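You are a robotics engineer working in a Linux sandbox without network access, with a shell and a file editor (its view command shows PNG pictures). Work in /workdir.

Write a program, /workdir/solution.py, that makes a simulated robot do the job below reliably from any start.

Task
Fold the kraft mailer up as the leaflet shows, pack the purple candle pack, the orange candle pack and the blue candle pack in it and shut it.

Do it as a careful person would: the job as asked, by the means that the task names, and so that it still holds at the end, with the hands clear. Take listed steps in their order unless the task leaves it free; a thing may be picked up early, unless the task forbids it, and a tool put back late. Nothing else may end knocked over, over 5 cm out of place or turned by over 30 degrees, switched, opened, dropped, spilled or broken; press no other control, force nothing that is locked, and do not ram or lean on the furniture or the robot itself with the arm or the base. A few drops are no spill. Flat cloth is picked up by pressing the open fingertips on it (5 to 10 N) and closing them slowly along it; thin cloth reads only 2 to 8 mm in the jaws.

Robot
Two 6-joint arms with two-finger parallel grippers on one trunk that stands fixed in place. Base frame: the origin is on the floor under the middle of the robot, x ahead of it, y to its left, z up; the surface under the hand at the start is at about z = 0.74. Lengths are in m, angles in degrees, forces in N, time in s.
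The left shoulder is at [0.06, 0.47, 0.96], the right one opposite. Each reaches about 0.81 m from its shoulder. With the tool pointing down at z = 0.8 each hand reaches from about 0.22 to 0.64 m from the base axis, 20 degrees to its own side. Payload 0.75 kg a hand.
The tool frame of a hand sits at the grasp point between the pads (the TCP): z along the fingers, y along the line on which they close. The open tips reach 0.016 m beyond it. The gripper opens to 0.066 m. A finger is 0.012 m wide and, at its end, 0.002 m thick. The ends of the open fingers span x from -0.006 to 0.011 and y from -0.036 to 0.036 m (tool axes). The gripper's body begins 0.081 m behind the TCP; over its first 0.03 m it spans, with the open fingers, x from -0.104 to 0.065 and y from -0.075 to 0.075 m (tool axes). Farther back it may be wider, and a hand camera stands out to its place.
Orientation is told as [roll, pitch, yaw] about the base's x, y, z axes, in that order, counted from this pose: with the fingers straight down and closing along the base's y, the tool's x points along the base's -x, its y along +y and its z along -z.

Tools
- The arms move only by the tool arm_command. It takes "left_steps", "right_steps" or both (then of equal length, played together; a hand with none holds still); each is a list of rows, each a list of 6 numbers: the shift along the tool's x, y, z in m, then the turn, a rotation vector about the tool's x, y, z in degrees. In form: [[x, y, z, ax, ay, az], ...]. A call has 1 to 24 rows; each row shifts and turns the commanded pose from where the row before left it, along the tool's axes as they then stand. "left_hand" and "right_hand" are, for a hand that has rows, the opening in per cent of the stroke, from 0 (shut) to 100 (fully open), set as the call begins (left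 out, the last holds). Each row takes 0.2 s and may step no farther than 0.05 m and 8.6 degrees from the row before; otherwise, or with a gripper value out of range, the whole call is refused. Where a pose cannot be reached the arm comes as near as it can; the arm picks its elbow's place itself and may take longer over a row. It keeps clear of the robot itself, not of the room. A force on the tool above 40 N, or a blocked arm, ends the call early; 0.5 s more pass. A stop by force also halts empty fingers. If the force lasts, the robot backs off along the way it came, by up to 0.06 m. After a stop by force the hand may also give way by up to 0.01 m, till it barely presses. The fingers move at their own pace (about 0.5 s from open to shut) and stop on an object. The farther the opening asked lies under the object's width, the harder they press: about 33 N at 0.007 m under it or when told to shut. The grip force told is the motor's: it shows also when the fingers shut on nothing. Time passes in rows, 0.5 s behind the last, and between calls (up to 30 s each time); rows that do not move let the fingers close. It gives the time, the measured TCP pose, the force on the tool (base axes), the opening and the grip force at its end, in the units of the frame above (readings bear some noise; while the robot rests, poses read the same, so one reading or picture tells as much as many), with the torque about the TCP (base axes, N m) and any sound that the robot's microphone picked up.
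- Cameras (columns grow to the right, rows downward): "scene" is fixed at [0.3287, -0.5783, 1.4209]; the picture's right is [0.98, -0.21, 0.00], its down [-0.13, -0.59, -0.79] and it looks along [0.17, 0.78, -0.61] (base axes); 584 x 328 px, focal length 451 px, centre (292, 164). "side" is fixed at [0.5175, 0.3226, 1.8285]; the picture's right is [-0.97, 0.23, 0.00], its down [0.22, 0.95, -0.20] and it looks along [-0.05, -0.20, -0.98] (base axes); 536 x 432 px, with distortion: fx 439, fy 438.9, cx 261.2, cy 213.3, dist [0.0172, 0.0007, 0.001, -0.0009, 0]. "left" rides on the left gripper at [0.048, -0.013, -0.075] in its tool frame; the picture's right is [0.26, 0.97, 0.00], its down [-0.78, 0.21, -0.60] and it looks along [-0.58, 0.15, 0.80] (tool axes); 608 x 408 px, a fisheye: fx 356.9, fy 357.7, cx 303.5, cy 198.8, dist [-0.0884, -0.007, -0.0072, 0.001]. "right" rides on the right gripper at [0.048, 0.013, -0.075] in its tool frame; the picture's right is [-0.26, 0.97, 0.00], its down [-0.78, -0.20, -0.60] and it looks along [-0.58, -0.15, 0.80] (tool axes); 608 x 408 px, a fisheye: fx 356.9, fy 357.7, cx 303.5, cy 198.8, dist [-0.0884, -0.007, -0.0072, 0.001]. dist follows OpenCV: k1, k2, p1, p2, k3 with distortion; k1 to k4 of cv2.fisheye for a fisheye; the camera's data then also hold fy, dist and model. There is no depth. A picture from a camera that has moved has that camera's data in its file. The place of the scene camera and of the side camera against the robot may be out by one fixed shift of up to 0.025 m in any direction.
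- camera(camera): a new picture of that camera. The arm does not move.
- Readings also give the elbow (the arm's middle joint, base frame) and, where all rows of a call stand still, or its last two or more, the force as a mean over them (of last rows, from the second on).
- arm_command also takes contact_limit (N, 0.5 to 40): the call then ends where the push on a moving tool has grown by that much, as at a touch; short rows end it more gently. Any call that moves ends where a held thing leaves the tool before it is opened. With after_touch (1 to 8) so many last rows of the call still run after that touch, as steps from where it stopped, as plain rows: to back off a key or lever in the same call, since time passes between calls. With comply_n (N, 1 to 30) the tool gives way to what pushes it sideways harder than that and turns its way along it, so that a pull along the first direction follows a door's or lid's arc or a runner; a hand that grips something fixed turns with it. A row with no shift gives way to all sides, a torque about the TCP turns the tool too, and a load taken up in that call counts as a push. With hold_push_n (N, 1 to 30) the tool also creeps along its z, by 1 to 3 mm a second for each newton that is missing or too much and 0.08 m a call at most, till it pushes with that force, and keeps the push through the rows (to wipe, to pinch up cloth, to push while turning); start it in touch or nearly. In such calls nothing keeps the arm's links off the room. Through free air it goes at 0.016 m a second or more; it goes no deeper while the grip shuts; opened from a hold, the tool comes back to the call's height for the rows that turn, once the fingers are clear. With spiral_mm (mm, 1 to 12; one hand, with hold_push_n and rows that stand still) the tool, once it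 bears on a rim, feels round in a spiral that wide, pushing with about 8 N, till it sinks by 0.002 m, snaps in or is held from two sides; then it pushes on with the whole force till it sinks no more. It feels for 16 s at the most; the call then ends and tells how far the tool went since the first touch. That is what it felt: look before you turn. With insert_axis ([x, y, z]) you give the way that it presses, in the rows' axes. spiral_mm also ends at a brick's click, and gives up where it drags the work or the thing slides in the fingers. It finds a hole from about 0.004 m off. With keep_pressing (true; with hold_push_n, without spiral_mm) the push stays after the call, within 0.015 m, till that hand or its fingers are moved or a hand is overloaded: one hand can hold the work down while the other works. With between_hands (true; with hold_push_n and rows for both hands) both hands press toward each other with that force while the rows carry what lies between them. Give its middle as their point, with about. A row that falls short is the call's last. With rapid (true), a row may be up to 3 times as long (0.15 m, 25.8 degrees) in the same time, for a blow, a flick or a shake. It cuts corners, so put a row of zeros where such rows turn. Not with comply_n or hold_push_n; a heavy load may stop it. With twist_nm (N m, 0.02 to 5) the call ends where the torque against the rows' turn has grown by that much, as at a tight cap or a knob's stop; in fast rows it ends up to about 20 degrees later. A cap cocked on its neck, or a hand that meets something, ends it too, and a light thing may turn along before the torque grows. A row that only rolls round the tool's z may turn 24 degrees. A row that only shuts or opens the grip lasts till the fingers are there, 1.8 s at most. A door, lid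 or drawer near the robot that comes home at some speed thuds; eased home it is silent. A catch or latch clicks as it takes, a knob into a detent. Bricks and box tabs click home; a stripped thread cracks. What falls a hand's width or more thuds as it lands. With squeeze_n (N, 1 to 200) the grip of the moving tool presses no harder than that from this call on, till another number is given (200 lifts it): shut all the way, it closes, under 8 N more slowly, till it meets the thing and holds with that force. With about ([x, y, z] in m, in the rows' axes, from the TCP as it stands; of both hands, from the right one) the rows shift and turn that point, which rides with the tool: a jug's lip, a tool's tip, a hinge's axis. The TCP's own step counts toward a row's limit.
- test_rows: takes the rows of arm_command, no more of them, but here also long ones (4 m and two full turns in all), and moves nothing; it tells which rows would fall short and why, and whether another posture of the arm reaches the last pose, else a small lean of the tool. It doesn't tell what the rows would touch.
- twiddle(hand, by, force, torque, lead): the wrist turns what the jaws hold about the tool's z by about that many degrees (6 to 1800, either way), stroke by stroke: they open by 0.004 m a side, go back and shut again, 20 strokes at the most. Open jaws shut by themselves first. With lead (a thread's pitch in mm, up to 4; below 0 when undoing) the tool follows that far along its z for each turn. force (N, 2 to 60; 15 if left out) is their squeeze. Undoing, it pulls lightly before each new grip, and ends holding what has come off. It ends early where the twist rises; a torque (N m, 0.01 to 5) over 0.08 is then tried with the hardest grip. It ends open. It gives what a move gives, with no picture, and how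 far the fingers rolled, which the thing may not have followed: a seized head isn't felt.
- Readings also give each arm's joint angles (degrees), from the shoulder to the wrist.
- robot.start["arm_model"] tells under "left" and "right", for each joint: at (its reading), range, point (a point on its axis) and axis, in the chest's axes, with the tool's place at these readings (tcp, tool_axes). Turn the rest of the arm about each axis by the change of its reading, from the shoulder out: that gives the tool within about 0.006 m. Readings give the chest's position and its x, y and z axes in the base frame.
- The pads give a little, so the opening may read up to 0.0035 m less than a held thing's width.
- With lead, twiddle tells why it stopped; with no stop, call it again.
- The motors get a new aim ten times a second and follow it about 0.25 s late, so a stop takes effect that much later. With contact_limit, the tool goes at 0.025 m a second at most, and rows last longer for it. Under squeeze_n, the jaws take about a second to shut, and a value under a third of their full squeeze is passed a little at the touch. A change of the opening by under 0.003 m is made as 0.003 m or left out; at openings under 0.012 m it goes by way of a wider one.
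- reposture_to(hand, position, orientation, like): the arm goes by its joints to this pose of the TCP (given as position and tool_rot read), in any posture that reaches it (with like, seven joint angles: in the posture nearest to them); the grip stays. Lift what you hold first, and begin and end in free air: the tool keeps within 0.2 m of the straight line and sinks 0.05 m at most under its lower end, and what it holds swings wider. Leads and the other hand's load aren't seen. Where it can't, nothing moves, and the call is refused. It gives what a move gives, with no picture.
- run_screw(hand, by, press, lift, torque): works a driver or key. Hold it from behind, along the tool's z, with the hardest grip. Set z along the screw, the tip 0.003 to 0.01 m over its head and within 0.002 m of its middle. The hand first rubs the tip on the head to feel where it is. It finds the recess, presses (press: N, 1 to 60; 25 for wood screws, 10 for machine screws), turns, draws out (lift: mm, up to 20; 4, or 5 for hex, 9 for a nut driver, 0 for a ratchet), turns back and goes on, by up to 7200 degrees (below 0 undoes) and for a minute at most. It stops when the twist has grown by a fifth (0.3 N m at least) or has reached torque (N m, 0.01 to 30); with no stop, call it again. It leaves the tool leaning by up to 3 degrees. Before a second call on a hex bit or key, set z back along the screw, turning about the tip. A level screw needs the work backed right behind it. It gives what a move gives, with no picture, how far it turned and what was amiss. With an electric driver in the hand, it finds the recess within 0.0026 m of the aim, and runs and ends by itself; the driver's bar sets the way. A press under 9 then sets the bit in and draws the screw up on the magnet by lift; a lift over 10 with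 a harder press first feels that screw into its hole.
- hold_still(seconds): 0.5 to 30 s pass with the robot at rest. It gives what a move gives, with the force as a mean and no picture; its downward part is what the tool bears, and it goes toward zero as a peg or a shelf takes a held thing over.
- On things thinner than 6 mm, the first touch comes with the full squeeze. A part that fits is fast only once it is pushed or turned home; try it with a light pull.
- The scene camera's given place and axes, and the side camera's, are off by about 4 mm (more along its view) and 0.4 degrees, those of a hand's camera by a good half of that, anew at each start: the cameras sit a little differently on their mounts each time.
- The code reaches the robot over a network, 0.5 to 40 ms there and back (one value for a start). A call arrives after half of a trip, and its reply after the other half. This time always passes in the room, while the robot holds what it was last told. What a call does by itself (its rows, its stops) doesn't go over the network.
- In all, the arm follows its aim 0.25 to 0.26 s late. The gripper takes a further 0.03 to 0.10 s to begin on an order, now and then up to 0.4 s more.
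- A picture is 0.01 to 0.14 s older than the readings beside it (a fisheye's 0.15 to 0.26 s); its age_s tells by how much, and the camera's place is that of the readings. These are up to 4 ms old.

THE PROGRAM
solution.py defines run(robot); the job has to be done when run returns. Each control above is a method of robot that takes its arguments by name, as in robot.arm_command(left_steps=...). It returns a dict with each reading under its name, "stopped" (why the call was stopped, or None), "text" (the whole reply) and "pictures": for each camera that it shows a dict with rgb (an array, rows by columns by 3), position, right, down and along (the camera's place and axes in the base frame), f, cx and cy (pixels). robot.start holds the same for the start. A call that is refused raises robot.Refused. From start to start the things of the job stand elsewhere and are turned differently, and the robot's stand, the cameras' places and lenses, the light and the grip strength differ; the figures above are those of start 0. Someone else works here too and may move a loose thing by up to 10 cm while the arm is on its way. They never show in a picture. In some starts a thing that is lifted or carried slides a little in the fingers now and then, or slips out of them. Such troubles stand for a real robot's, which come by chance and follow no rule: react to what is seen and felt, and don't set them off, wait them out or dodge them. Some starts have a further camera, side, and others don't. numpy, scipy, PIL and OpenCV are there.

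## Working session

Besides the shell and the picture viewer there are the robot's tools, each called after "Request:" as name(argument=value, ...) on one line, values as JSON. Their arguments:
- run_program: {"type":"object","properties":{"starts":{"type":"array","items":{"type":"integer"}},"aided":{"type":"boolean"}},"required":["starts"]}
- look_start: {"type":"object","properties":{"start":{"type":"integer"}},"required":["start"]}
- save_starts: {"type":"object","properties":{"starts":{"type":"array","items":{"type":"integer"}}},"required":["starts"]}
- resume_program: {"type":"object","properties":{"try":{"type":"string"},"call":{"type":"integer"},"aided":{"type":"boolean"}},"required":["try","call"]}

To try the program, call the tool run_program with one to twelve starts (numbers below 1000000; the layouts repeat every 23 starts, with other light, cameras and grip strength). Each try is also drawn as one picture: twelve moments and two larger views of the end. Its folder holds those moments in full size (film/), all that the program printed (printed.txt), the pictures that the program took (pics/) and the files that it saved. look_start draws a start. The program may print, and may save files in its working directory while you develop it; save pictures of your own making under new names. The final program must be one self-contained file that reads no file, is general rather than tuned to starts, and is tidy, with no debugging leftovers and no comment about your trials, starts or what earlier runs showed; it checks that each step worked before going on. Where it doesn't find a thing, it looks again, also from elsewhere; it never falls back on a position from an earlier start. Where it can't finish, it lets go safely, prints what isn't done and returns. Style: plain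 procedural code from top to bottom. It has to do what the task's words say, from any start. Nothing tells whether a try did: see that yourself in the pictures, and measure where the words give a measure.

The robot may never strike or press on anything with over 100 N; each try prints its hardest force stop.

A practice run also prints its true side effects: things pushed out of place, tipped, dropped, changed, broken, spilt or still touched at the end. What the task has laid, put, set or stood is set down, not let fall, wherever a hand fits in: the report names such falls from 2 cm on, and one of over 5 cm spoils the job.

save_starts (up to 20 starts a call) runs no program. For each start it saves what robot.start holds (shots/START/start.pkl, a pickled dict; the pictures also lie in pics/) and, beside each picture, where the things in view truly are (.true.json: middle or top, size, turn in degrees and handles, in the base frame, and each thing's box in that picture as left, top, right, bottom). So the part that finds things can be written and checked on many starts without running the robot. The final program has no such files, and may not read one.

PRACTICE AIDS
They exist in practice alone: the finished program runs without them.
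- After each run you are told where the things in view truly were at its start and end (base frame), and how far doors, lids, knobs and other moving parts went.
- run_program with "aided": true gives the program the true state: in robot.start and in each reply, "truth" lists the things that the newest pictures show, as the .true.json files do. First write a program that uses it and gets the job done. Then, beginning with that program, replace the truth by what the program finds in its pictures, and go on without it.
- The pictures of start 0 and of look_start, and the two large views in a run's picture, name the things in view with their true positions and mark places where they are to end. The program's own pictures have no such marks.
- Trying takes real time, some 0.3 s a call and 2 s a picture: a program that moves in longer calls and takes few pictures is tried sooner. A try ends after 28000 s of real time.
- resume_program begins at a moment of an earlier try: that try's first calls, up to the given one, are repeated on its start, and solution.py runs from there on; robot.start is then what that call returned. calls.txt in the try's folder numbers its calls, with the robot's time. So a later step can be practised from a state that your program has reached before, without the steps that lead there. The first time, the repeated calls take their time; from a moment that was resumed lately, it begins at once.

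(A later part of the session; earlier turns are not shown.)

```bash
cd /workdir; cat src/a_geom.py src/b_motion.py
```

```text
"""Folds a kraft mailer, packs three candle packs in it and shuts it.

Lengths are in mm and angles in degrees unless a name says otherwise.  A pose is a 4 x 4 matrix.
A hand's pose is that of the point between its fingertips, with the tool's axes.
"""
from itertools import groupby, product
from types import SimpleNamespace

import cv2
import numpy as np
from scipy import ndimage
from scipy.optimize import least_squares
from scipy.spatial import cKDTree
from scipy.spatial.transform import Rotation

TABLE = 740.0
HANDS = ("left", "right")
X, Y, Z = np.eye(3)
FAR = np.array([[5000.0, 0, 0]])


class Trouble(Exception):
    """A step cannot be done, or did not work."""


# ---------------------------------------------------------------- geometry

def sin(angle):
    return np.sin(np.radians(angle))


def cos(angle):
    return np.cos(np.radians(angle))


def unit(vector):
    vector = np.asarray(vector, float)
    return vector / np.linalg.norm(vector, axis=-1, keepdims=True)


def wrap(angle):
    return (angle + 180) % 360 - 180


def frame(place=(0, 0, 0), axes=np.eye(3)):
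    pose = np.eye(4)
    pose[:3, :3] = axes
    pose[:3, 3] = place
    return pose


def shift(x=0, y=0, z=0):
    return frame((x, y, z))


def spin(axis, angle):
    """Matrix of a turn about a unit axis."""
    k = np.array([[0, -axis[2], axis[1]], [axis[2], 0, -axis[0]], [-axis[1], axis[0], 0]])
    return np.eye(3) + sin(angle) * k + (1 - cos(angle)) * k @ k


def turn(axis, angle, through=(0, 0, 0)):
    axes = spin(axis, angle)
    return frame(through - axes @ through, axes)


def invert(pose):
    return frame(-pose[:3, :3].T @ pose[:3, 3], pose[:3, :3].T)


def apply(pose, points):
    return np.asarray(points, float) @ pose[:3, :3].T + pose[:3, 3]


def on_table(x, y, yaw):
    return frame((x, y, TABLE), spin(Z, yaw))


def yaw_of(pose):
    return np.degrees(np.arctan2(pose[1, 0], pose[0, 0]))


def rotation_between(a, b):
    return Rotation.from_matrix(a[:3, :3].T @ b[:3, :3]).as_rotvec(degrees=True)


def blend(a, b, share):
    axes = a[:3, :3] @ Rotation.from_rotvec(share * rotation_between(a, b), degrees=True).as_matrix()
    return frame(a[:3, 3] + share * (b[:3, 3] - a[:3, 3]), axes)


def steps_between(a, b, length, angle):
    return max(np.linalg.norm(b[:3, 3] - a[:3, 3]) / length, np.linalg.norm(rotation_between(a, b)) / angle)


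def aim(tip, along, across):
    """A hand's pose: fingertips at tip, pointing along, closing as nearly as can be across."""
    along = unit(along)
    across = unit(across - along * np.dot(across, along))
    return frame(tip, np.column_stack([np.cross(across, along), across, along]))


def leaning(tilt, toward):
    """The direction of fingers whose hand leans by tilt toward the given azimuth."""
    return np.array([-sin(tilt) * cos(toward), -sin(tilt) * sin(toward), -cos(tilt)])


# ---------------------------------------------------------------- the arms

SHOULDER = {"left": np.array([60.0, 470, 960]), "right": np.array([60.0, -470, 960])}
JOINT_SIGN = {"left": np.array([-1, 1, 1, -1, 1, -1]), "right": np.ones(6)}
JOINT_RANGE = np.array([[-175, 175], [-104, 70], [18, 178], [-175, 175], [-105, 126], [-175, 175]])
UPPER_ARM = np.array([59.5, 0, 300])
FOREARM = 300.0
TIP = np.array([2.0, 0, 18])  # from the tool's grasp point
HAND_LENGTH = np.array([0, 0, 200.0]) + TIP
DOWN = np.diag([-1.0, 1, -1])
OPEN = 66.0


def arm_links(hand, q):
    """The hand's pose, and a point on and the direction of each joint's axis."""
    r1 = spin(Z, q[0])
    r2 = r1 @ spin(Y, q[1])
    r3 = r2 @ spin(Y, q[2])
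    r4 = r3 @ spin(Z, q[3])
    r5 = r4 @ spin(Y, q[4])
    r6 = r5 @ spin(Z, q[5])
    elbow = SHOULDER[hand] + r2 @ UPPER_ARM
    wrist = elbow + FOREARM * r3[:, 2]
    points = np.array([SHOULDER[hand], SHOULDER[hand], elbow, wrist, wrist, wrist])
    axes = np.array([r1[:, 2], r2[:, 1], r3[:, 1], r4[:, 2], r5[:, 1], r6[:, 2]])
    return frame(wrist + r6 @ HAND_LENGTH, r6), points, axes


def forward(hand, q):
    return arm_links(hand, q)[0]


def postures(hand, pose):
    """The two sets of joint angles, one for each way to bend the wrist, that give a pose."""
    wrist = apply(pose, -HAND_LENGTH) - SHOULDER[hand]
    upper = np.linalg.norm(UPPER_ARM)
    kink = np.arctan2(UPPER_ARM[0], UPPER_ARM[2])
    c = (wrist @ wrist - upper ** 2 - FOREARM ** 2) / (2 * upper * FOREARM)
    if abs(c) > 1:
        return []
    bend = np.arccos(c)
    pitch = np.arctan2(np.hypot(*wrist[:2]), wrist[2]) - np.arctan2(FOREARM * np.sin(bend), upper + FOREARM * c)
    arm = np.degrees([np.arctan2(wrist[1], wrist[0]), pitch - kink, bend + kink])
    w = (spin(Z, arm[0]) @ spin(Y, arm[1] + arm[2])).T @ pose[:3, :3]
    return [np.r_[arm, np.degrees([np.arctan2(s * w[1, 2], s * w[0, 2]), s * np.arccos(np.clip(w[2, 2], -1, 1)),
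                                   np.arctan2(s * w[2, 1], -s * w[2, 0])])] for s in (1, -1)]


def nearest_posture(hand, pose, near):
    found = [near + wrap(q - near) for q in postures(hand, pose)]
    return min(found, key=lambda q: np.abs(q - near).sum()) if found else None


def joint_room(q):
    """How far a posture is from the joints' stops and from a straight wrist."""
    return min((q - JOINT_RANGE[:, 0]).min(), (JOINT_RANGE[:, 1] - q).min(), 2 * (abs(q[4]) - 5))


def hand_blocks():
    """The hand as boxes (lowest corner, highest corner), and the finger that each moves with."""
    blocks = [((-24, -76, -120), (18, 76, -90), 0), ((-37, -45, -153), (23, 45, -118), 0),
              ((-108, -23, -158), (-57, 23, -106), 0), ((-62, -25, -158), (-22, 25, -122), 0),
              ((15, -28, -118), (64, 28, -88), 0), ((-27, -35, -243), (23, 35, -153), 0)]
    for finger in (1, -1):
        for back in range(10, 100, 10):
            flare = min(68, back - 3)
            near, far = sorted([finger * 0.09 * (back - 10), finger * (2 + 0.37 * flare)])
            blocks.append(((-5 - 0.42 * flare, near, -back), (5 + 0.28 * flare, far, 10 - back), finger))
    return [np.array(column, float) for column in zip(*blocks)]


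BLOCK_LOW, BLOCK_HIGH, BLOCK_FINGER = hand_blocks()
CORNERS = np.array([[i, j, k] for i in (0, 1) for j in (0, 1) for k in (0, 1)])


def blocks_at(gap, skip):
    """The hand's boxes at an opening, without the last skip mm of the fingers."""
    keep = BLOCK_HIGH[:, 2] <= -skip
    offset = np.outer(BLOCK_FINGER * gap / 2, Y)
    return (BLOCK_LOW + offset)[keep], (BLOCK_HIGH + offset)[keep]


def hand_clearance(pose, gap, points, skip=0):
    """The least distance from the hand to some points; below 0 where they are inside it."""
    low, high = blocks_at(gap, skip)
    local = apply(invert(pose), points)[:, None]
    outside = np.maximum(low - local, local - high)
    return (np.linalg.norm(np.maximum(outside, 0), axis=2) + np.minimum(outside.max(2), 0)).min()


def hand_corners(pose, gap, skip=0):
    low, high = blocks_at(gap, skip)
    return apply(pose, (low[:, None] + CORNERS * (high - low)[:, None]).reshape(-1, 3))


def arm_points(hand, q, gap):
    """Points on the hand and the forearm."""
    pose, joints, axes = arm_links(hand, q)
    ring = [side * 33 * axes[4] + up * 24 * np.cross(axes[3], axes[4]) for side in (-1, 1) for up in (-1, 1)]
    forearm = [joints[3] - back * axes[3] + offset for back in range(0, 300, 25) for offset in ring]
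    return np.vstack([hand_corners(pose, gap), forearm])


# ---------------------------------------------------------------- the mailer
# Its frame has the origin on the table under the middle of the base, x to the right and y toward the lid.
# A panel's own frame is that of the flat blank with z = 0 in the middle of the card.

CARD = 3.0
WALL_HINGE, LID_HINGE, TUCK_HINGE = 54.0, 118.7, 225.0
EAR_HINGE, WING_HINGE = 99.8, 92.0
OUTER_HINGE, TOP_HINGE, INNER_HINGE, INNER_EDGE = 103.3, 168.3, 175.3, 239.3
SIDES = {"left": -1, "right": 1}
ENDS = {"front": -1, "back": 1}


def mirrored(half):
    return half + [(-x, y) for x, y in reversed(half)]


def mailer_panels():
    """Each panel's parent, a point on its hinge, the way that it points from there, and its outline."""
    panels = {
        "base": (None, None, None, mirrored([(OUTER_HINGE, -54), (OUTER_HINGE, 54)])),
        "front": ("base", -WALL_HINGE * Y, -Y, mirrored([(3, -108.5), (9, -113), (12, -119), (99, -119), (99, -54)])),
        "back": ("base", WALL_HINGE * Y, Y, mirrored([(99, 54), (99, LID_HINGE)])),
        "lid": ("back", LID_HINGE * Y, Y, mirrored([(WING_HINGE, LID_HINGE), (WING_HINGE, TUCK_HINGE)])),
        "tuck": ("lid", TUCK_HINGE * Y, Y, mirrored([(88, TUCK_HINGE), (88, 266), (84.5, 277), (77, 283), (70, 284.5)])),
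    }
    ear = [(EAR_HINGE, 57.3), (145.5, 57.3), (149, 61), (149, 101.5), (127, 115.7), (EAR_HINGE, 117.7)]
    wing = [(92, 121), (110, 126.5), (125, 138), (137, 151), (149, 168), (149, 199.5), (92, 220.5)]
    for side, s in SIDES.items():
        for end, e in ENDS.items():
            panels[f"{side} {end} ear"] = (end, s * EAR_HINGE * X, s * X, [(s * x, e * y) for x, y in ear])
        panels[f"{side} wing"] = ("lid", s * WING_HINGE * X, s * X, [(s * x, y) for x, y in wing])
        for name, parent, near, far, wide, narrow in (
                ("outer", "base", OUTER_HINGE, TOP_HINGE, 55.3, 55.3),
                ("top", f"{side} outer", TOP_HINGE, INNER_HINGE, 53, 52),
                ("inner", f"{side} top", INNER_HINGE, INNER_EDGE, 51.6, 48)):
            outline = [(s * near, -wide), (s * far, -narrow), (s * far, narrow), (s * near, wide)]
            panels[f"{side} {name}"] = (parent, s * near * X, s * X, outline)
    return panels


PANELS = mailer_panels()


def panel_frame(name, folds):
    """A panel's pose in the mailer's frame, given the angle of each fold that is not flat."""
    parent, hinge, outward, _ = PANELS[name]
    if parent is None:
        return shift(z=CARD / 2)
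    return panel_frame(parent, folds) @ turn(np.cross(outward, Z), folds.get(name, 0), hinge)


def panel_samples(name, spacing=6.0):
    outline = np.array(PANELS[name][3], np.float32)
    xs, ys = (np.arange(low + 2, high, spacing) for low, high in zip(outline.min(0), outline.max(0)))
    points = [(x, y) for x in xs for y in ys if cv2.pointPolygonTest(outline, (float(x), float(y)), False) > 0]
    for a, b in zip(outline, np.roll(outline, -1, 0)):
        points += list(np.linspace(a, b, int(np.linalg.norm(b - a) / spacing) + 1, endpoint=False))
    return np.column_stack([points, np.zeros(len(points))])


SAMPLES = {name: panel_samples(name) for name in PANELS}


def mailer_points(folds, without=()):
    return np.vstack([FAR] + [apply(panel_frame(name, folds), SAMPLES[name]) for name in PANELS if name not in without])


# ---------------------------------------------------------------- moving the arms
# The joints are soft, rub, and are read with an offset.  Each command therefore leads the wanted
# angles by what friction, weight and the wanted push take up.

STIFFNESS = np.array([110, 230, 230, 50, 100, 13.0])  # N m per radian
HALF_TURN = turn(Z, 180)
FULL_SQUEEZE = 200

job = SimpleNamespace()
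arms = {hand: SimpleNamespace() for hand in HANDS}


def begin(robot):
    job.robot, job.reading = robot, robot.start
    job.box, job.folds, job.pinned = None, dict.fromkeys(PANELS, 0.0), False
    job.obstacles = np.array(list(product(range(240, 700, 25), range(-500, 500, 25), (TABLE + 90,))))
    job.mounts = {name: np.zeros(6) for name in robot.start["pictures"]}
    for hand, arm in arms.items():
        arm.offset, arm.push, arm.load = np.zeros(6), np.zeros(3), None
        restart(hand)


def restart(hand):
    """Takes the place where the hand is for the place where it was told to be."""
    arm = arms[hand]
    arm.told, arm.goal, arm.lead = pose_read(hand), joints(hand), np.zeros(6)


def pose_read(hand):
    axes = Rotation.from_euler("xyz", job.reading[hand + "_tool_rot"], degrees=True).as_matrix() @ DOWN
    return frame(1000 * np.array(job.reading[hand + "_position"]), axes) @ frame(TIP)


def joints(hand):
    """The true joint angles."""
    read = np.array(job.reading[hand + "_joint angles"])[[0, 1, 3, 4, 5, 6]] * JOINT_SIGN[hand]
    if abs(read[4]) > 10:
        read = nearest_posture(hand, pose_read(hand), read)
    return read + arms[hand].offset


def pose_of(hand):
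    return forward(hand, joints(hand))


def goal_of(hand):
    return forward(hand, arms[hand].goal)


def gap_of(hand):
    return 1000 * job.reading[hand + "_finger_gap"]


def friction_band(hand, q):
    """The leads at which each joint begins to move backward and forward."""
    pose, points, axes = arm_links(hand, q)
    masses = [(0.8, 0.3 * points[1] + 0.7 * points[2], 2), (0.7, (points[2] + points[3]) / 2, 4),
              (0.3, points[3] + 40 * pose[:3, 2], 5), (0.6, points[3] + 110 * pose[:3, 2] - 15 * pose[:3, 0], 6)]
    load = np.zeros(6)
    for mass, place, borne_by in masses:
        load[:borne_by] += -9.81e-3 * mass * (np.cross(place - points, Z) * axes).sum(1)[:borne_by]
    middle = np.array([0, -0.53, 0.40, -0.05, 0.06, 0]) + np.array([0, -0.119, -0.225, -0.66, -0.51, 0.86]) * load
    width = np.array([0.23, -0.06, 0.25, 0.05, 0.03, 0.34]) + np.array([0, 0.097, 0.036, 0.35, 0.21, -1]) * abs(load)
    return middle - np.maximum(width, 0), middle + np.maximum(width, 0)


def command_for(hand, q):
    """The pose to ask for so that the joints come to q."""
    arm = arms[hand]
    arm.lead = np.clip(arm.lead + 4 * (q - arm.goal), *friction_band(hand, q))
    arm.goal = q
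    pose, points, axes = arm_links(hand, q)
    torque = np.cross(axes, pose[:3, 3] - points) @ arm.push / 1000
    return forward(hand, q - arm.offset + arm.lead + np.degrees(torque / STIFFNESS))


def rows_between(a, b, count):
    a, b = a @ frame(-TIP), b @ frame(-TIP)
    turning = list(rotation_between(a, b) / count)
    return [[float(value) for value in list(blend(a, b, i / count)[:3, :3].T @ (b[:3, 3] - a[:3, 3]) / count / 1000) + turning]
            for i in range(count)]


def call(**arguments):
    """Plays rows.  Tells whether they ran to their end, which they don't when something leaves the fingers."""
    job.reading = job.robot.arm_command(**arguments)
    stopped = job.reading["stopped"]
    if stopped and "left the tool" not in stopped:
        for hand in HANDS:
            arms[hand].push = np.zeros(3)
            restart(hand)
        raise Trouble("the arm was stopped: " + stopped)
    return not stopped


def reposture(hand, q, splits=2):
    """Goes to a posture by the joints.  After it the pose that the robot was told is known exactly."""
    arm = arms[hand]
    start, lead = arm.goal, arm.lead
    asked = command_for(hand, q)
    tool = asked @ frame(-TIP)
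    try:
        job.reading = job.robot.reposture_to(
            hand=hand, position=(tool[:3, 3] / 1000).tolist(), like=np.insert((q - arm.offset) * JOINT_SIGN[hand], 2, 0).tolist(),
            orientation=Rotation.from_matrix(tool[:3, :3] @ DOWN).as_euler("xyz", degrees=True).tolist())
        arm.told = asked
    except job.robot.Refused as refusal:
        arm.goal, arm.lead = start, lead
        if not splits:
            raise Trouble(f"the {hand} arm cannot change its posture: {refusal}") from None
        for part in (0.4 * start + 0.6 * q, q):
            reposture(hand, part, splits - 1)


def opening(hand, gap, squeeze):
    return {} if gap is None else {hand + "_hand": float(np.clip(100 * gap / OPEN, 0, 100)), "squeeze_n": squeeze}


def drive(hand, path, gap=None, squeeze=FULL_SQUEEZE, pushes=None):
    """Plays a list of postures, with an opening and a push (N) for each posture."""
    arm = arms[hand]
    pushes = [arm.push] * len(path) if pushes is None else pushes
    rows = []
    for q, arm.push in zip(path, pushes):
        asked = command_for(hand, q)
        rows += rows_between(arm.told, asked, int(steps_between(arm.told, asked, 46, 8.4)) + 1)
        arm.told = asked
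    for first in range(0, len(rows), 24):
        if not call(**{hand + "_steps": rows[first:first + 24]}, **opening(hand, gap, squeeze)):
            reached = int(np.argmin(np.abs(np.array(path) - joints(hand)).max(1)))
            reposture(hand, path[reached])
            if reached + 1 < len(path):
                drive(hand, path[reached + 1:], gap, squeeze, pushes[reached + 1:])
            return


def grip(hand, gap, squeeze=FULL_SQUEEZE):
    """Sets the opening and tells the one that the fingers have reached."""
    call(**{hand + "_steps": [[0] * 6] * 4}, **opening(hand, gap, squeeze))
    return gap_of(hand)


def wait(seconds):
    job.reading = job.robot.hold_still(seconds=seconds)


def trace(hand, q, poses, pace=25.0):
    """Joint angles that lead from q along straight lines through the poses; None where the arm can't."""
    path = []
    for target in poses:
        start, share = forward(hand, q), 0.0
        stride = 1 / max(1, np.ceil(steps_between(start, target, pace, min(8, pace / 3.5))))
        while share < 1 - 1e-6:
            for part in (1, 0.5, 0.25, 0.1):
                ahead = min(1, share + part * stride)
                found = nearest_posture(hand, blend(start, target, ahead), q)
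                if found is None:
                    return None
                if np.abs(found - q).max() < 14:
                    break
            q, share = found, ahead
            path.append(q)
    return path


def move(hand, poses, pace=25.0, gap=None, squeeze=FULL_SQUEEZE, pushes=None):
    """Straight moves through poses, by pace mm in each fifth of a second, pushing with a force (N) at each."""
    path, forces = [arms[hand].goal], [arms[hand].push]
    for i, pose in enumerate(poses):
        part = trace(hand, path[-1], [pose], pace)
        if part is None or min(joint_room(q) for q in part) < -3:
            raise Trouble(f"the {hand} arm cannot follow a move")
        path += part
        forces += list(np.linspace(forces[-1], np.zeros(3) if pushes is None else pushes[i], len(part) + 1)[1:])
    drive(hand, path[1:], gap, squeeze, forces[1:])


def press(hand, force):
    """Presses down with a force (N) from where the hand is."""
    arm = arms[hand]
    wanted = 0.8 * force
    for _ in range(3):
        pushes = np.linspace(arm.push, (*arm.push[:2], -wanted), 2 + int(abs(wanted + arm.push[2]) / 4))[1:]
        drive(hand, [arm.goal] * len(pushes), pushes=pushes)
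        missing = force - job.reading[hand + "_contact_force"][2]
        if abs(missing) < 0.12 * force or not force:
            return
        wanted = np.clip(wanted + 0.8 * missing, 0.3 * force, 2 * force)


def settle(hand, within=0.8):
    """Takes out what friction has left between the hand and its goal."""
    arm = arms[hand]
    for _ in range(3):
        miss = arm.goal - joints(hand)
        if np.linalg.norm(goal_of(hand)[:3, 3] - pose_of(hand)[:3, 3]) < within:
            return
        low, high = friction_band(hand, arm.goal)
        edge = 0.1 * (high - low)
        moved = np.where(miss > 0, np.maximum(arm.lead + miss, high - edge), np.minimum(arm.lead + miss, low + edge))
        arm.lead = np.where(np.abs(miss) < 0.05, arm.lead, moved)
        asked = forward(hand, arm.goal - arm.offset + arm.lead)
        rows, arm.told = rows_between(arm.told, asked, 2), asked
        call(**{hand + "_steps": rows})


# ---------------------------------------------------------------- finding a way

def other(hand):
    return HANDS[hand == "left"]


def room_around(hand, q, gap, points):
    """The least distance of the hand and forearm from the table, the robot's stand, the other arm and the points."""
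    pose = forward(hand, q)
    own = arm_points(hand, q, gap)
    if arms[hand].load is not None:
        own = np.vstack([own, apply(pose, arms[hand].load)])
    partner = other(hand)
    theirs = arm_points(partner, arms[partner].goal, gap_of(partner))
    near = np.vstack([points.data, theirs])
    near = near[np.linalg.norm(near - apply(pose, (0, 0, -100)), axis=1) < 190]
    return min(own[:, 2].min() - TABLE, np.maximum(own[:, 0] - 195, own[:, 2] - 835).min(),
               points.query(own)[0].min(), cKDTree(theirs).query(own)[0].min() - 15,
               hand_clearance(pose, gap, near) if len(near) else 100)


def surroundings():
    points = [job.obstacles]
    if job.box is not None:
        points.append(apply(job.box, mailer_points(job.folds)))
    return cKDTree(np.vstack(points))


def joint_line(hand, a, b):
    count = max(1, int(np.ceil(np.abs(b - a).max() / 8)), int(np.ceil(steps_between(forward(hand, a), forward(hand, b), 36, 8))))
    return list(np.linspace(a, b, count + 1)[1:])


def way_points(hand, q):
    """Postures from which to leave or reach q: itself, then ever farther up and back."""
    pose = forward(hand, q)
    home = unit((SHOULDER[hand] - pose[:3, 3]) * (1, 1, 0))
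    found = [q]
    for distance in (50, 100, 160, 230):
        for direction in (Z, -pose[:3, 2], unit(Z + home)):
            higher = nearest_posture(hand, frame(distance * direction) @ pose, q)
            if higher is not None and joint_room(higher) > 0 and np.abs(higher - q).max() < 100:
                found.append(higher)
    return found


def find_way(hand, target, gap):
    """Postures by which the arm gets to the target without touching anything."""
    start, points = arms[hand].goal, surroundings()
    ends = [room_around(hand, q, gap, points) for q in (start, target)]

    def free(a, b, wanted):
        line = joint_line(hand, a, b)
        return all(room_around(hand, line[i], gap, points) > wanted for i in np.argsort(np.abs(np.linspace(-1, 1, len(line)))))

    for margin in (25, 12, 5):
        outs = [q for q in way_points(hand, start) if q is start or free(start, q, min(margin, ends[0] - 2))]
        ins = [q for q in way_points(hand, target) if q is target or free(target, q, min(margin, ends[1] - 2))]
        pairs = [(a, b) for a in outs for b in ins]
        pairs.sort(key=lambda pair: np.abs(np.diff([start, *pair, target], axis=0))[:, :3].sum())
        for a, b in pairs:
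            if free(a, b, min([margin] + [room - 2 for room, q, end in zip(ends, (a, b), (start, target)) if q is end])):
                return [q for q in (a, b) if q is not start and q is not target] + [target]
    raise Trouble(f"the {hand} arm finds no free way")


def travel(hand, target, gap):
    """Takes the hand through free air to a posture."""
    arm = arms[hand]
    arm.push = np.zeros(3)
    way = find_way(hand, target, max(gap, gap_of(hand)))
    gap = gap if arm.load is None else None
    path = [arm.goal]
    for q in way:
        if path[-1][4] * q[4] > 0:
            path += joint_line(hand, path[-1], q)
        else:
            drive(hand, path, gap)
            reposture(hand, q)
            path = [q]
    drive(hand, path, gap)
    reposture(hand, target)


def best_posture(hand, poses, flips=(False, True)):
    """For a row of poses: the room that the joints have, the first posture, and the hand's half turn if any."""
    best = (-np.inf, -np.inf, None, None)
    theirs = cKDTree(arm_points(other(hand), arms[other(hand)].goal, gap_of(other(hand))))
    for flip in flips:
        roll = HALF_TURN if flip else np.eye(4)
        for q in postures(hand, poses[0] @ roll):
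            path = trace(hand, q, [pose @ roll for pose in poses], 40)
            if path is None:
                continue
            room = min(joint_room(p) for p in path)
            for p in path[::2]:
                points = arm_points(hand, p, 0)
                room = min(room, np.maximum(points[:, 0] - 195, points[:, 2] - 835).min(), theirs.query(points)[0].min() - 20,
                           hand_clearance(forward(hand, p), 0, theirs.data) - 5,
                           hand_corners(forward(hand, p), 0, 60)[:, 2].min() - TABLE)
            score = min(room, 12) - np.abs(q - arms[hand].goal).max() / 40
            if room > 0 and score > best[0]:
                best = (score, room, q, roll)
    return best[1:]


def reach(hand, poses, gap, flips=(False, True)):
    """Brings the hand to the first pose, such that it can go on through the others.  Returns its half turn."""
    room, q, roll = best_posture(hand, poses, flips)
    if q is None:
        raise Trouble(f"the {hand} arm cannot reach")
    travel(hand, q, gap)
    return roll
```

```bash
cd /workdir; cat src/c_see.py src/c_tune.py
```

```text
# ---------------------------------------------------------------- seeing
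# A shape is a model, its pose and its folds.  It is laid over the pictures and moved till its edges lie on theirs.

def model_of(outlines, thickness):
    """Points along the edges of some panels, and a map of the panels as they lie flat."""
    points, outward, owner, chart = [], [], [], np.zeros((600, 600), np.uint8)
    for i, outline in enumerate(outlines.values()):
        outline = np.array(outline, np.float32)
        cv2.fillPoly(chart, [np.round(outline + 300).astype(np.int32)], i + 1)
        sense = np.sign(cv2.contourArea(outline, True))
        for a, b in zip(outline, np.roll(outline, -1, 0)):
            count = int(np.linalg.norm(b - a) / 5)
            points += [(*(a + (b - a) * (k + 0.5) / count), 0) for k in range(count)]
            outward += [sense * np.cross(unit((*(b - a), 0)), Z)] * count
            owner += [i] * count
    return SimpleNamespace(names=list(outlines), thickness=thickness, chart=chart,
                           points=np.array(points), outward=np.array(outward), owner=np.array(owner))


MAILER = model_of({name: panel[3] for name, panel in PANELS.items()}, CARD)
RACK = model_of({"base": mirrored([(60, -100), (60, 100)])}, 9.5)
BROWN_STEP, LIGHT_STEP = 0.15, 0.14  # how much colour and brightness change over 2 px at a clear edge
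STEADY = np.array([0.6, 0.6, 0.6, 0.12, 0.12, 0.12])  # how far a camera may lie from its calibrated pose


def dot(a, b):
    return (a * b).sum(-1)


def nudge(motion):
    return frame(motion[:3], Rotation.from_rotvec(motion[3:], degrees=True).as_matrix())


def view_of(name, picture):
    """A picture, as maps of brownness and brightness, with what the arms read when it was taken."""
    red, green, blue = np.moveaxis(cv2.GaussianBlur(picture["rgb"].astype(np.float32), (0, 0), 0.7) + 8, 2, 0)
    axes = Rotation.from_matrix(np.array([picture[key] for key in ("right", "down", "along")]).T).as_matrix()
    given = frame(1000 * np.array(picture["position"]), axes)
    return SimpleNamespace(
        name=name, picture=picture, given=invert(pose_read(name)) @ given if name in HANDS else given, slip=np.zeros(6),
        brown=(red - blue) / (red + blue) + (red - green) / (red + green), light=np.log(red + green),
        read={hand: joints(hand) - arms[hand].offset for hand in HANDS}, gaps={hand: gap_of(hand) for hand in HANDS})


def take_views(names):
    wait(0.5)
    return [view_of(name, job.robot.camera(camera=name)["pictures"][name]) for name in names]


def camera_pose(view):
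    carrier = forward(view.name, view.read[view.name] + arms[view.name].offset) if view.name in HANDS else np.eye(4)
    return carrier @ view.given @ nudge(job.mounts[view.name] + view.slip)


def project(picture, points):
    """The pixels of points in the camera's frame.  Those behind it get a place outside the picture."""
    x, y, z = np.moveaxis(points, -1, 0)
    k = picture.get("dist")
    if picture.get("model") == "fisheye":
        radius = np.hypot(x, y) + 1e-9
        angle = np.minimum(np.arctan2(radius, z), 1.25)
        scale = angle * np.polyval([*k[::-1], 1], angle ** 2) / radius
        x, y = x * scale, y * scale
    else:
        x, y = np.clip(np.array([x, y]) / np.maximum(z, 1e-3), -2, 2)
        if k is not None:
            square = x * x + y * y
            scale = np.polyval([k[4], k[1], k[0], 1], square)
            x, y = x * scale + 2 * k[2] * x * y + k[3] * (square + 2 * x * x), y * scale + 2 * k[3] * x * y + k[2] * (square + 2 * y * y)
    return np.stack([picture["f"] * x + picture["cx"], picture.get("fy", picture["f"]) * y + picture["cy"]], -1)


def sample(image, pixels):
    """An image's values at rows of pixels; not a number outside it."""
    return cv2.remap(image, pixels.astype(np.float32), None, cv2.INTER_LINEAR, borderValue=np.nan)


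def behind_robot(view, eye, points):
    """Which points an arm hides from the eye."""
    hidden = np.zeros(len(points), bool)
    for hand in HANDS:
        pose, pivots, axes = arm_links(hand, view.read[hand] + arms[hand].offset)
        low, high = blocks_at(view.gaps[hand], 0)
        margin = 0.5 if hand == view.name else 6
        solids = [(pose, low - margin, high + margin)]
        for a, b, half in ((pivots[2], pivots[3], 42), (pivots[1], pivots[2], 52), (pivots[0] - 130 * Z, pivots[0], 65)):
            solids.append((aim(a, b - a, axes[1]), -np.full((1, 3), half), np.array([[half, half, half + np.linalg.norm(b - a)]])))
        for pose, low, high in solids:
            start = apply(invert(pose), eye)
            way = apply(invert(pose), points)[:, None] - start + 1e-9
            enter, leave = np.sort([(low - start) / way, (high - start) / way], 0)
            hidden |= ((enter.max(2) < np.minimum(leave.min(2), 1)) & (enter.max(2) > 0)).any(1)
    return hidden


def first_hit(model, frames, eye, targets):
    """The first panel on the line of sight to each target (-1 for none), and how far behind the target it lies."""
    starts = np.einsum("pij,pi->pj", frames[:, :3, :3], eye - frames[:, :3, 3])[:, None]
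    ways = (targets - eye) @ frames[:, :3, :3]
    shares = -starts[..., 2] / (ways[..., 2] + 1e-9)
    cells = np.clip(starts[..., :2] + shares[..., None] * ways[..., :2] + 300.5, 0, 599).astype(int)
    hits = (model.chart[cells[..., 1], cells[..., 0]] == 1 + np.arange(len(frames))[:, None]) & (shares > 0)
    shares = np.where(hits, shares, 1e3)
    return np.where(hits.any(0), shares.argmin(0), -1), (shares.min(0) - 1) * np.linalg.norm(targets - eye, axis=1)


def edges_of(shape, eye):
    """The edge points that the eye sees, with the way out of their panel across the line of sight.
    A point is on the rim if nothing of the shape lies behind it."""
    model = shape.model
    frames = np.array([shape.pose @ shift(z=(model.thickness - CARD) / 2) @ panel_frame(name, shape.folds) for name in model.names])
    own = frames[model.owner]
    points = own[:, :3, 3] + np.einsum("nij,nj->ni", own[:, :3, :3], model.points)
    outward, normal = np.einsum("nij,nj->ni", own[:, :3, :3], model.outward), own[:, :3, 2]
    across = np.cross(np.cross(normal, outward), unit(points - eye))
    length = np.linalg.norm(across, axis=1)
    across *= (np.where(dot(across, outward) < 0, -1, 1) / (length + 1e-9))[:, None]
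    contour = points + normal * np.sign(dot(normal, across))[:, None] * model.thickness / 2
    inner, inner_depth = first_hit(model, frames, eye, points - 2 * across)
    outer, outer_depth = first_hit(model, frames, eye, contour + across * (2 + np.linalg.norm(points - eye, axis=1) / 400)[:, None])
    rim = outer < 0
    alike = (np.abs(dot(frames[outer, :3, 2], normal)) > 0.85) & (outer_depth < 25)
    seen = ((inner == model.owner) | (inner_depth > -4)) & (rim | ((outer_depth > -8) & ~alike)) & (length > 0.35)
    return SimpleNamespace(points=np.where(rim[:, None], contour, points)[seen], across=across[seen], rim=rim[seen], owner=model.owner[seen],
                           flat=np.einsum("nji,nj->ni", own[:, :3, :3], np.where(rim[:, None], contour, points) - own[:, :3, 3])[seen],
                           tangent=np.cross(normal, outward)[seen])


def match_edges(shape, view, reach):
    """Looks up to reach mm to both sides of each edge point for the edge in the picture."""
    camera = camera_pose(view)
    edges = edges_of(shape, camera[:3, 3])
    at, along, out = (project(view.picture, apply(invert(camera), edges.points + way)) for way in (0, edges.tangent, edges.across))
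    normal = unit((along - at)[:, ::-1] * (1, -1) + 1e-9)
    scale = dot(out - at, normal)
    normal, scale = normal * np.sign(scale)[:, None], np.abs(scale)
    shares = np.linspace(-1, 1, 11 + 2 * int(reach))
    offsets = np.maximum(2, reach * scale)[:, None] * shares
    inside, outside = (at[:, None] + (offsets + step)[..., None] * normal[:, None] for step in (-1, 1))
    strength = np.where(edges.rim[:, None], (sample(view.brown, inside) - sample(view.brown, outside)) / BROWN_STEP,
                        np.abs(sample(view.light, inside) - sample(view.light, outside)) / LIGHT_STEP)
    usable = ~np.isnan(strength).any(1) & ~behind_robot(view, camera[:3, 3], edges.points + edges.across * min(reach, 4))
    strength, rows = np.nan_to_num(strength), np.arange(len(at))
    peaks = np.zeros_like(strength)
    peaks[:, 1:-1] = strength[:, 1:-1] * (strength[:, 1:-1] >= np.maximum(strength[:, 2:], strength[:, :-2]))
    best = np.argmax(np.tanh(1.5 * peaks) * (1 - 0.5 * shares ** 2), 1).clip(1, len(shares) - 2)
    before, top, after = (strength[rows, best + step] for step in (-1, 0, 1))
    offset = offsets[rows, best] + (offsets[:, 1] - offsets[:, 0]) * np.clip((after - before) / (4 * top - 2 * after - 2 * before + 1e-9), -0.5, 0.5)
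    found = dict(vars(edges), normal=normal, line=dot(at, normal) + offset, miss=offset / (scale + 1e-9),
                 clear=np.clip(2.5 * peaks[rows, best] - 0.6, 0, 1), noise=np.hypot(0.6, scale * np.where(edges.rim, 0.8, 2)), scale=scale)
    view.edges = SimpleNamespace(**{key: values[usable] for key, values in found.items()})


def carried_by(fold):
    return [name for name in PANELS if name == fold or (PANELS[name][0] == fold)] + [
        name for child in PANELS if PANELS[child][0] == fold for name in carried_by(child)]


def edge_equations(shape, view, index):
    """How far (px) the matched edges lie from the shape's, and how that changes with each unknown."""
    edges, camera, model = view.edges, camera_pose(view), shape.model
    frames = np.array([shift(z=(model.thickness - CARD) / 2) @ panel_frame(name, shape.folds) for name in model.names])
    local = frames[edges.owner, :3, 3] + np.einsum("nij,nj->ni", frames[edges.owner, :3, :3], edges.flat)
    points = apply(shape.pose, local)
    seen = apply(invert(camera), points)
    at = dot(project(view.picture, seen), edges.normal)
    in_camera = np.column_stack([dot(project(view.picture, seen + 0.1 * axis), edges.normal) - at for axis in (X, Y, Z)]) / 0.1
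    in_room = in_camera @ camera[:3, :3].T
    in_shape = in_room @ shape.pose[:3, :3]
    slopes = {"pose": np.column_stack([in_shape[:, :2], np.radians(np.cross(local, in_shape)[:, 2])])}
    slopes["slip", index] = slopes["mount", view.name] = -np.hstack([in_camera, np.radians(np.cross(seen, in_camera))])
    for name, pose in zip(model.names[1:], frames[1:]):
        hinge, axis = apply(pose, PANELS[name][1]), pose[:3, :3] @ np.cross(PANELS[name][2], Z)
        carried = np.isin(edges.owner, [model.names.index(panel) for panel in carried_by(name)])
        slopes[name] = np.radians(np.cross(local - hinge, in_shape) @ axis * carried)[:, None]
    if view.name in HANDS:
        _, pivots, axes = arm_links(view.name, view.read[view.name] + arms[view.name].offset)
        slopes["arm", view.name] = -np.radians(dot(np.cross(points[:, None] - pivots, in_room[:, None]), axes))
    return edges.line - at, slopes


def improve(shape, views, spread, moved, tolerance):
    """One step of a robust least-squares fit.  Spread tells how far each unknown may be off, and moved how far it has gone.
    Returns how well each is known."""
    sizes = np.cumsum([0] + [len(values) for values in spread.values()])
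    weight = np.concatenate(list(spread.values())) ** -2.0
    misses, rows, noise, width, clear = [], [], [], [], []
    for index, view in enumerate(views):
        miss, slopes = edge_equations(shape, view, index)
        misses.append(miss)
        rows.append(np.hstack([slopes.get(key, np.zeros((len(miss), len(values)))) for key, values in spread.items()]))
        noise.append(view.edges.noise)
        width.append(np.maximum(view.edges.noise, tolerance * view.edges.scale))
        clear.append(view.edges.clear * np.where(view.edges.rim, 1, 0.4))
    misses, rows, noise, width, clear = map(np.concatenate, (misses, rows, noise, width, clear))
    gone = np.concatenate([moved.setdefault(key, np.zeros(len(values))) for key, values in spread.items()])
    step = np.zeros(len(gone))
    for softening in (4, 3, 2, 1.5, 1, 1):
        weighted = rows.T * clear / (2 * width) ** 2 / (1 + ((misses - rows @ step) / width / softening) ** 2) ** 2
        normal_matrix = weighted @ rows + np.diag(weight)
        step = np.linalg.solve(normal_matrix, weighted @ misses - weight * gone)
    for key, part in zip(spread, np.split(step, sizes[1:-1])):
        moved[key] += part
        if key == "pose":
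            shape.pose = shape.pose @ frame((*part[:2], 0), spin(Z, part[2]))
        elif key in PANELS:
            shape.folds[key] += part[0]
        elif key[0] == "slip":
            views[key[1]].slip += part
        elif key[0] == "mount":
            job.mounts[key[1]] += part
        else:
            arms[key[1]].offset += part
    return dict(zip(spread, np.split(np.sqrt(np.diag(np.linalg.inv(normal_matrix))), sizes[1:-1])))


def fit(shape, views, spread, reaches, slip=STEADY):
    """Moves the unknowns till the edges agree, looking less far for them each time."""
    spread = {key: np.atleast_1d(values).astype(float) for key, values in spread.items()}
    spread.update({("slip", index): slip for index in range(len(views))})
    moved = {("slip", index): view.slip.copy() for index, view in enumerate(views)}
    for reach in reaches:
        for view in views:
            match_edges(shape, view, reach)
        doubt = improve(shape, views, spread, moved, reach / 4)
    return doubt


def agreement(shape, views):
    """How many points of the shape's rim the pictures bear out, and their share of those in view."""
    borne = []
    for view in views:
        match_edges(shape, view, 2.5)
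        borne += list(view.edges.clear[view.edges.rim] > 0.3)
    return sum(borne), sum(borne) / max(1, len(borne))


def search(shape, views, span, turns, stride, eye=None):
    """Tries the shape all over a square and at some turns, and leaves it where it is brown and its surroundings are not."""
    steps = np.arange(-span, span + 1, stride)
    shifts = np.array(list(product(steps, steps, (0,))), np.float32)
    middle = apply(shape.pose, mailer_points(shape.folds)[1:].mean(0) * (shape.model is MAILER)) * (1, 1, 0)
    scores = np.zeros((len(turns), len(shifts)))
    for view in views:
        camera = camera_pose(view)
        edges = edges_of(shape, camera[:3, 3] if eye is None else eye)
        some = np.flatnonzero(edges.rim)[::max(1, edges.rim.sum() // 70)]
        probes = np.vstack([edges.points[some] + side * stride * edges.across[some] for side in (-1, 1)])
        for score, angle in zip(scores, turns if len(some) else ()):
            seen = apply(invert(camera) @ turn(Z, angle, middle), probes) + (shifts @ camera[:3, :3])[:, None]
            inside, outside = np.split(sample(view.brown, project(view.picture, seen.astype(np.float32))), 2, axis=1)
            score += np.nan_to_num(np.clip(inside - outside, -0.2, 0.2)).sum(1)
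    angle, place = np.unravel_index(scores.argmax(), scores.shape)
    shape.pose = frame(shifts[place]) @ turn(Z, turns[angle], middle) @ shape.pose


def support(shape, views):
    """Edges of the shape that the pictures show count for it, and those that they don't count against it."""
    total = 0
    for view in views:
        match_edges(shape, view, 3)
        edges = view.edges
        total += ((edges.clear - 0.5) * np.where(edges.rim, 1, 0.5)).sum() * min(1, np.median(np.r_[edges.scale, 1]))
    return total


def scan(shape, views, fold, low, high):
    """Tries a fold at the angles that it may have, and leaves it at the likeliest."""
    expected, scores = shape.folds[fold], {}
    for angle in (expected, *np.arange(low, high + 1, 5.0)):
        shape.folds[fold] = angle
        if mailer_points(shape.folds)[:, 2].min() > -4:
            scores[angle] = support(shape, views) - 3 * abs(angle - expected) / (high - low)
    shape.folds[fold] = max(scores, key=scores.get, default=expected)


# ---------------------------------------------------------------- calibrating
# The flat blank is the pattern by which the joints' offsets and the cameras' true places are found.

FINGER_CORNERS = np.array([[6.3, 34.1, 0], [6.3, -34.1, 0]])
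FLAT = dict.fromkeys(PANELS, 0.0)


def fixed_cameras():
    return [name for name in job.mounts if name not in HANDS]


def looking(eye, target, roll):
    """The hand's pose that has its camera at eye, and the target in the clear part of the picture."""
    return aim(eye, np.subtract(target, eye), Y) @ turn(Z, roll) @ turn(Y, 24) @ shift(-46, 0, 93)


def view_postures(hand, eyes, target, rolls=range(0, 360, 45)):
    """The postures in which the hand sees a target from one of some places."""
    points = surroundings()
    return [q for eye, roll in product(eyes, rolls) for q in postures(hand, looking(eye, target, roll))
            if joint_room(q) > 12 and room_around(hand, q, OPEN, points) > 25]


def match_blank(view, pose, span):
    """Finds the blank in one picture, whose camera may be far from where it is thought to be.  Returns its pose, or None."""
    blank = SimpleNamespace(model=MAILER, pose=pose, folds=FLAT)
    search(blank, [view], span, range(0, 360, 6) if span > 100 else range(-12, 13, 3), 14, pose[:3, 3] + 5000 * Z)
    fit(blank, [view], {"pose": (15, 15, 5)}, (16, 10, 6, 4, 3), np.repeat([10, 3 if view.name in HANDS else 0.4], 3))
    count, share = agreement(blank, [view])
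    view.slip[:] = 0
    return blank.pose if count > 90 and share > 0.7 else None


def find_blank():
    """Looks for the blank with every camera, and from other places if none sees it."""
    for eye in (None, (330, 330, 1080), (330, 60, 1080), (480, 200, 1080)):
        if eye is not None:
            for q in view_postures("left", [eye], (430, 180, TABLE))[:1]:
                travel("left", q, OPEN)
        for name in ("left", *fixed_cameras()):
            pose = match_blank(take_views([name])[0], on_table(400, 90, 0), 250)
            if pose is not None:
                return pose
    raise Trouble("the blank is not to be seen")


def seat_camera(views):
    """Shifts a hand's camera on its mount till the open fingertips are where its pictures show them."""
    view = views[0]
    light = cv2.resize(np.exp(np.percentile([each.light for each in views], 75, axis=0)), None, fx=3, fy=3)
    found = []
    for corner in FINGER_CORNERS:
        pixel, beyond = project(view.picture, apply(invert(view.given), [corner, corner + (1, -0.009 * corner[1], 0.3)]))
        origin = (3 * pixel).astype(int) - 75
        patch = light[origin[1]:origin[1] + 150, origin[0]:origin[0] + 150]
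        dark = np.argwhere(patch < np.percentile(patch, (3, 70)).mean())[:, ::-1]
        found.append((origin + dark[np.argmax(dark @ (beyond - pixel))] - 1) / 3)

    def misses(motion):
        return np.r_[(project(view.picture, apply(invert(view.given), FINGER_CORNERS) - motion) - found).ravel(), motion / 4]

    job.mounts[view.name][:3] = least_squares(misses, np.zeros(3)).x


def tour(hand, count):
    """Pictures of the blank from postures that differ as much as can be."""
    side = 1 if hand == "left" else -1
    middle = apply(job.box, (0, 50, 0))
    eyes = [(x, middle[1] + side * y, z) for x, y, z in product((290, 400, 510), (-70, 70, 200), (980, 1050))]
    choices = np.array(view_postures(hand, eyes, middle))
    novelty, views = 1000 - np.abs(choices - arms[hand].goal).max(1), []
    for _ in range(2 * count):
        q = choices[novelty.argmax()]
        novelty = np.minimum(novelty, np.linalg.norm((choices - q) * (4, 3, 3, 0.6, 1, 0.4), axis=1))
        try:
            travel(hand, q, OPEN)
        except Trouble:
            continue
        views += [view for view in take_views([hand]) if match_blank(view, job.box, 56) is not None]
        if len(views) == count:
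            break
    park(hand)
    return views


def solve_calibration(views):
    """Finds the joints' offsets, the cameras' places and the blank's pose that agree with all the pictures."""
    blank = SimpleNamespace(model=MAILER, pose=job.box, folds=FLAT)
    spread = {"pose": np.array([30, 30, 8.0]), **{("mount", name): np.repeat([15, 0.5], 3) for name in fixed_cameras()}}
    for hand in HANDS:
        seat_camera([view for view in views if view.name == hand])
        spread["arm", hand], spread["mount", hand] = np.array([1.5, 1, 1, 3, 2.5, 2.5]), np.array([0.6, 0.6, 1, 0.25, 0.25, 0.25])
    spread.update({("slip", index): STEADY for index in range(len(views))})
    moved = {}
    for tolerance in (40, 15, 5, 2, 1, 1):
        improve(blank, views, spread, moved, tolerance)
    job.box = blank.pose
    return max(np.abs(view.slip / STEADY).max() for view in views)


def calibrate():
    """Calibrates from a tour of each hand, and starts again if the blank was moved meanwhile."""
    for hand in HANDS:
        reposture(hand, arms[hand].goal)
    for _ in range(3):
        job.box = find_blank()
        park("right")
        views = tour("left", 8) + tour("right", 8)
        views += [view for view in take_views(fixed_cameras()) if match_blank(view, job.box, 56) is not None]
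        if min(sum(view.name == hand for view in views) for hand in HANDS) >= 5 and solve_calibration(views) < 3:
            for hand in HANDS:
                restart(hand)
                reposture(hand, arms[hand].goal)
            return
        for values in (*job.mounts.values(), *(arm.offset for arm in arms.values())):
            values[:] = 0
    raise Trouble("the arms and cameras cannot be calibrated")


# ---------------------------------------------------------------- keeping track of things

# places for the cameras of hands that only watch, from the middle of the mailer
VANTAGES = {"left": ((-20, 200, 290), (-70, 90, 320), (50, 130, 320)), "right": ((-40, -270, 280), (-70, -200, 320), (30, -330, 260))}
RACK_POINTS = np.array([(x, y, 9.5) for x, y in product(range(-60, 61, 10), range(-100, 101, 10))]
                       + list(product(range(-44, 45, 11), range(-72, 73, 16), (35, 60, 87))))
SLOTS = (-64, 0, 64)


def watch(hand, eyes, target):
    """Takes a hand to the first of some places from which it can see a target."""
    for eye in eyes:
        for q in sorted(view_postures(hand, [eye], target), key=lambda q: np.abs(q - arms[hand].goal).max() + 60 * (q[4] * arms[hand].goal[4] < 0)):
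            if np.abs(q - arms[hand].goal).max() < 3:
                return
            try:
                return travel(hand, q, OPEN)
            except Trouble:
                continue
    raise Trouble(f"the {hand} hand finds no place to look from")


def park(hand, choice=0):
    """Takes a hand out of the way, to where it sees the mailer."""
    watch(hand, job.box[:3, 3] + np.roll(VANTAGES[hand], -choice, 0), job.box[:3, 3] + 40 * Z)


def locate_mailer(views, doubts):
    """Updates the mailer's pose and the folds in doubt, each within its range of angles.  Tells whether the pictures fit."""
    loose = {name: 2.5 for name, angle in job.folds.items() if angle}
    stayed, moved = (SimpleNamespace(model=MAILER, pose=job.box, folds=dict(job.folds)) for _ in range(2))
    search(moved, views, 120, range(-30, 31, 5), 10)
    scores = []
    for shape in (stayed, moved):
        fit(shape, views, {"pose": (10, 10, 4)}, (12, 8, 5))
        scores.append(agreement(shape, views)[0])
    mailer = moved if scores[1] > 1.1 * scores[0] + 10 else stayed
    for fold, (low, high) in doubts.items():
        scan(mailer, views, fold, low, high)
    fit(mailer, views, {"pose": (5, 5, 2), **loose, **dict.fromkeys(doubts, 6)}, (6, 4, 3))
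    count, share = agreement(mailer, views)
    if count < 50 or share < 0.65:
        return False
    job.box = mailer.pose
    job.folds.update({fold: mailer.folds[fold] for fold in doubts})
    return True


def cameras_on_mailer():
    return fixed_cameras() + ["left"] + ["right"] * (not job.pinned and arms["right"].load is None)


def look(doubts={}):
    """Finds the mailer's pose and the folds in doubt, from more than one place if need be."""
    views = []
    for choice in range(3):
        park("left", choice)
        if not job.pinned:
            park("right", choice)
        views += take_views(cameras_on_mailer())
        if locate_mailer(views, doubts):
            return
    raise Trouble("the mailer does not look as it should")


def blot_mailer(view):
    """Takes the mailer out of a picture."""
    for name in PANELS:
        pose = invert(camera_pose(view)) @ job.box @ panel_frame(name, job.folds)
        hull = cv2.convexHull(project(view.picture, apply(pose, SAMPLES[name])).astype(np.int32))
        cv2.fillConvexPoly(view.brown, hull, np.nan)
        cv2.polylines(view.brown, [hull], True, np.nan, 5)


def locate_rack(views, pose, span):
    rack = SimpleNamespace(model=RACK, pose=pose, folds={})
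    for view in views:
        blot_mailer(view)
    search(rack, views, span, range(-90, 90, 5), 7, pose[:3, 3] + 5000 * Z)
    fit(rack, views, {"pose": (15, 15, 5)}, (10, 6, 4, 3))
    return rack


def find_rack():
    """Looks for the rack from afar, and then from straight above, where no pack hides its edges."""
    for x, y in ((380, -190), (330, -330), (470, -80)):
        watch("right", [(x - 40, y - 30, 1080), (x - 70, y - 60, 1050)], (x, y, TABLE))
        rack = locate_rack(take_views(fixed_cameras() + ["right"]), on_table(x, y, 0), 230)
        middle = rack.pose[:3, 3]
        watch("right", [middle + (0, 0, 300), middle + (-25, -25, 290), middle + (-60, -60, 290)], middle)
        views = take_views(["right"])
        rack = locate_rack(views, rack.pose, 110)
        count, share = agreement(rack, views)
        if count > 70 and share > 0.8:
            job.rack, job.obstacles = rack.pose, apply(rack.pose, RACK_POINTS)
            return views[0]
    raise Trouble("the rack is not to be seen")


def station(x, y, yaw):
    """The place nearest to a wanted one at which the mailer stands clear of the rack."""
    rack, points = cKDTree(job.obstacles[:, :2]), mailer_points(job.folds)
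    changes = sorted(product((0, -12), (0, 8, 16, 24), (0, -4, -8)), key=lambda change: np.abs(change) @ (1, 1.5, 2))
    places = [on_table(*np.add((x, y, yaw), change)) for change in changes]
    return max(places, key=lambda place: min(8, rack.query(apply(place, points[points[:, 2] < 90])[:, :2])[0].min()))
```

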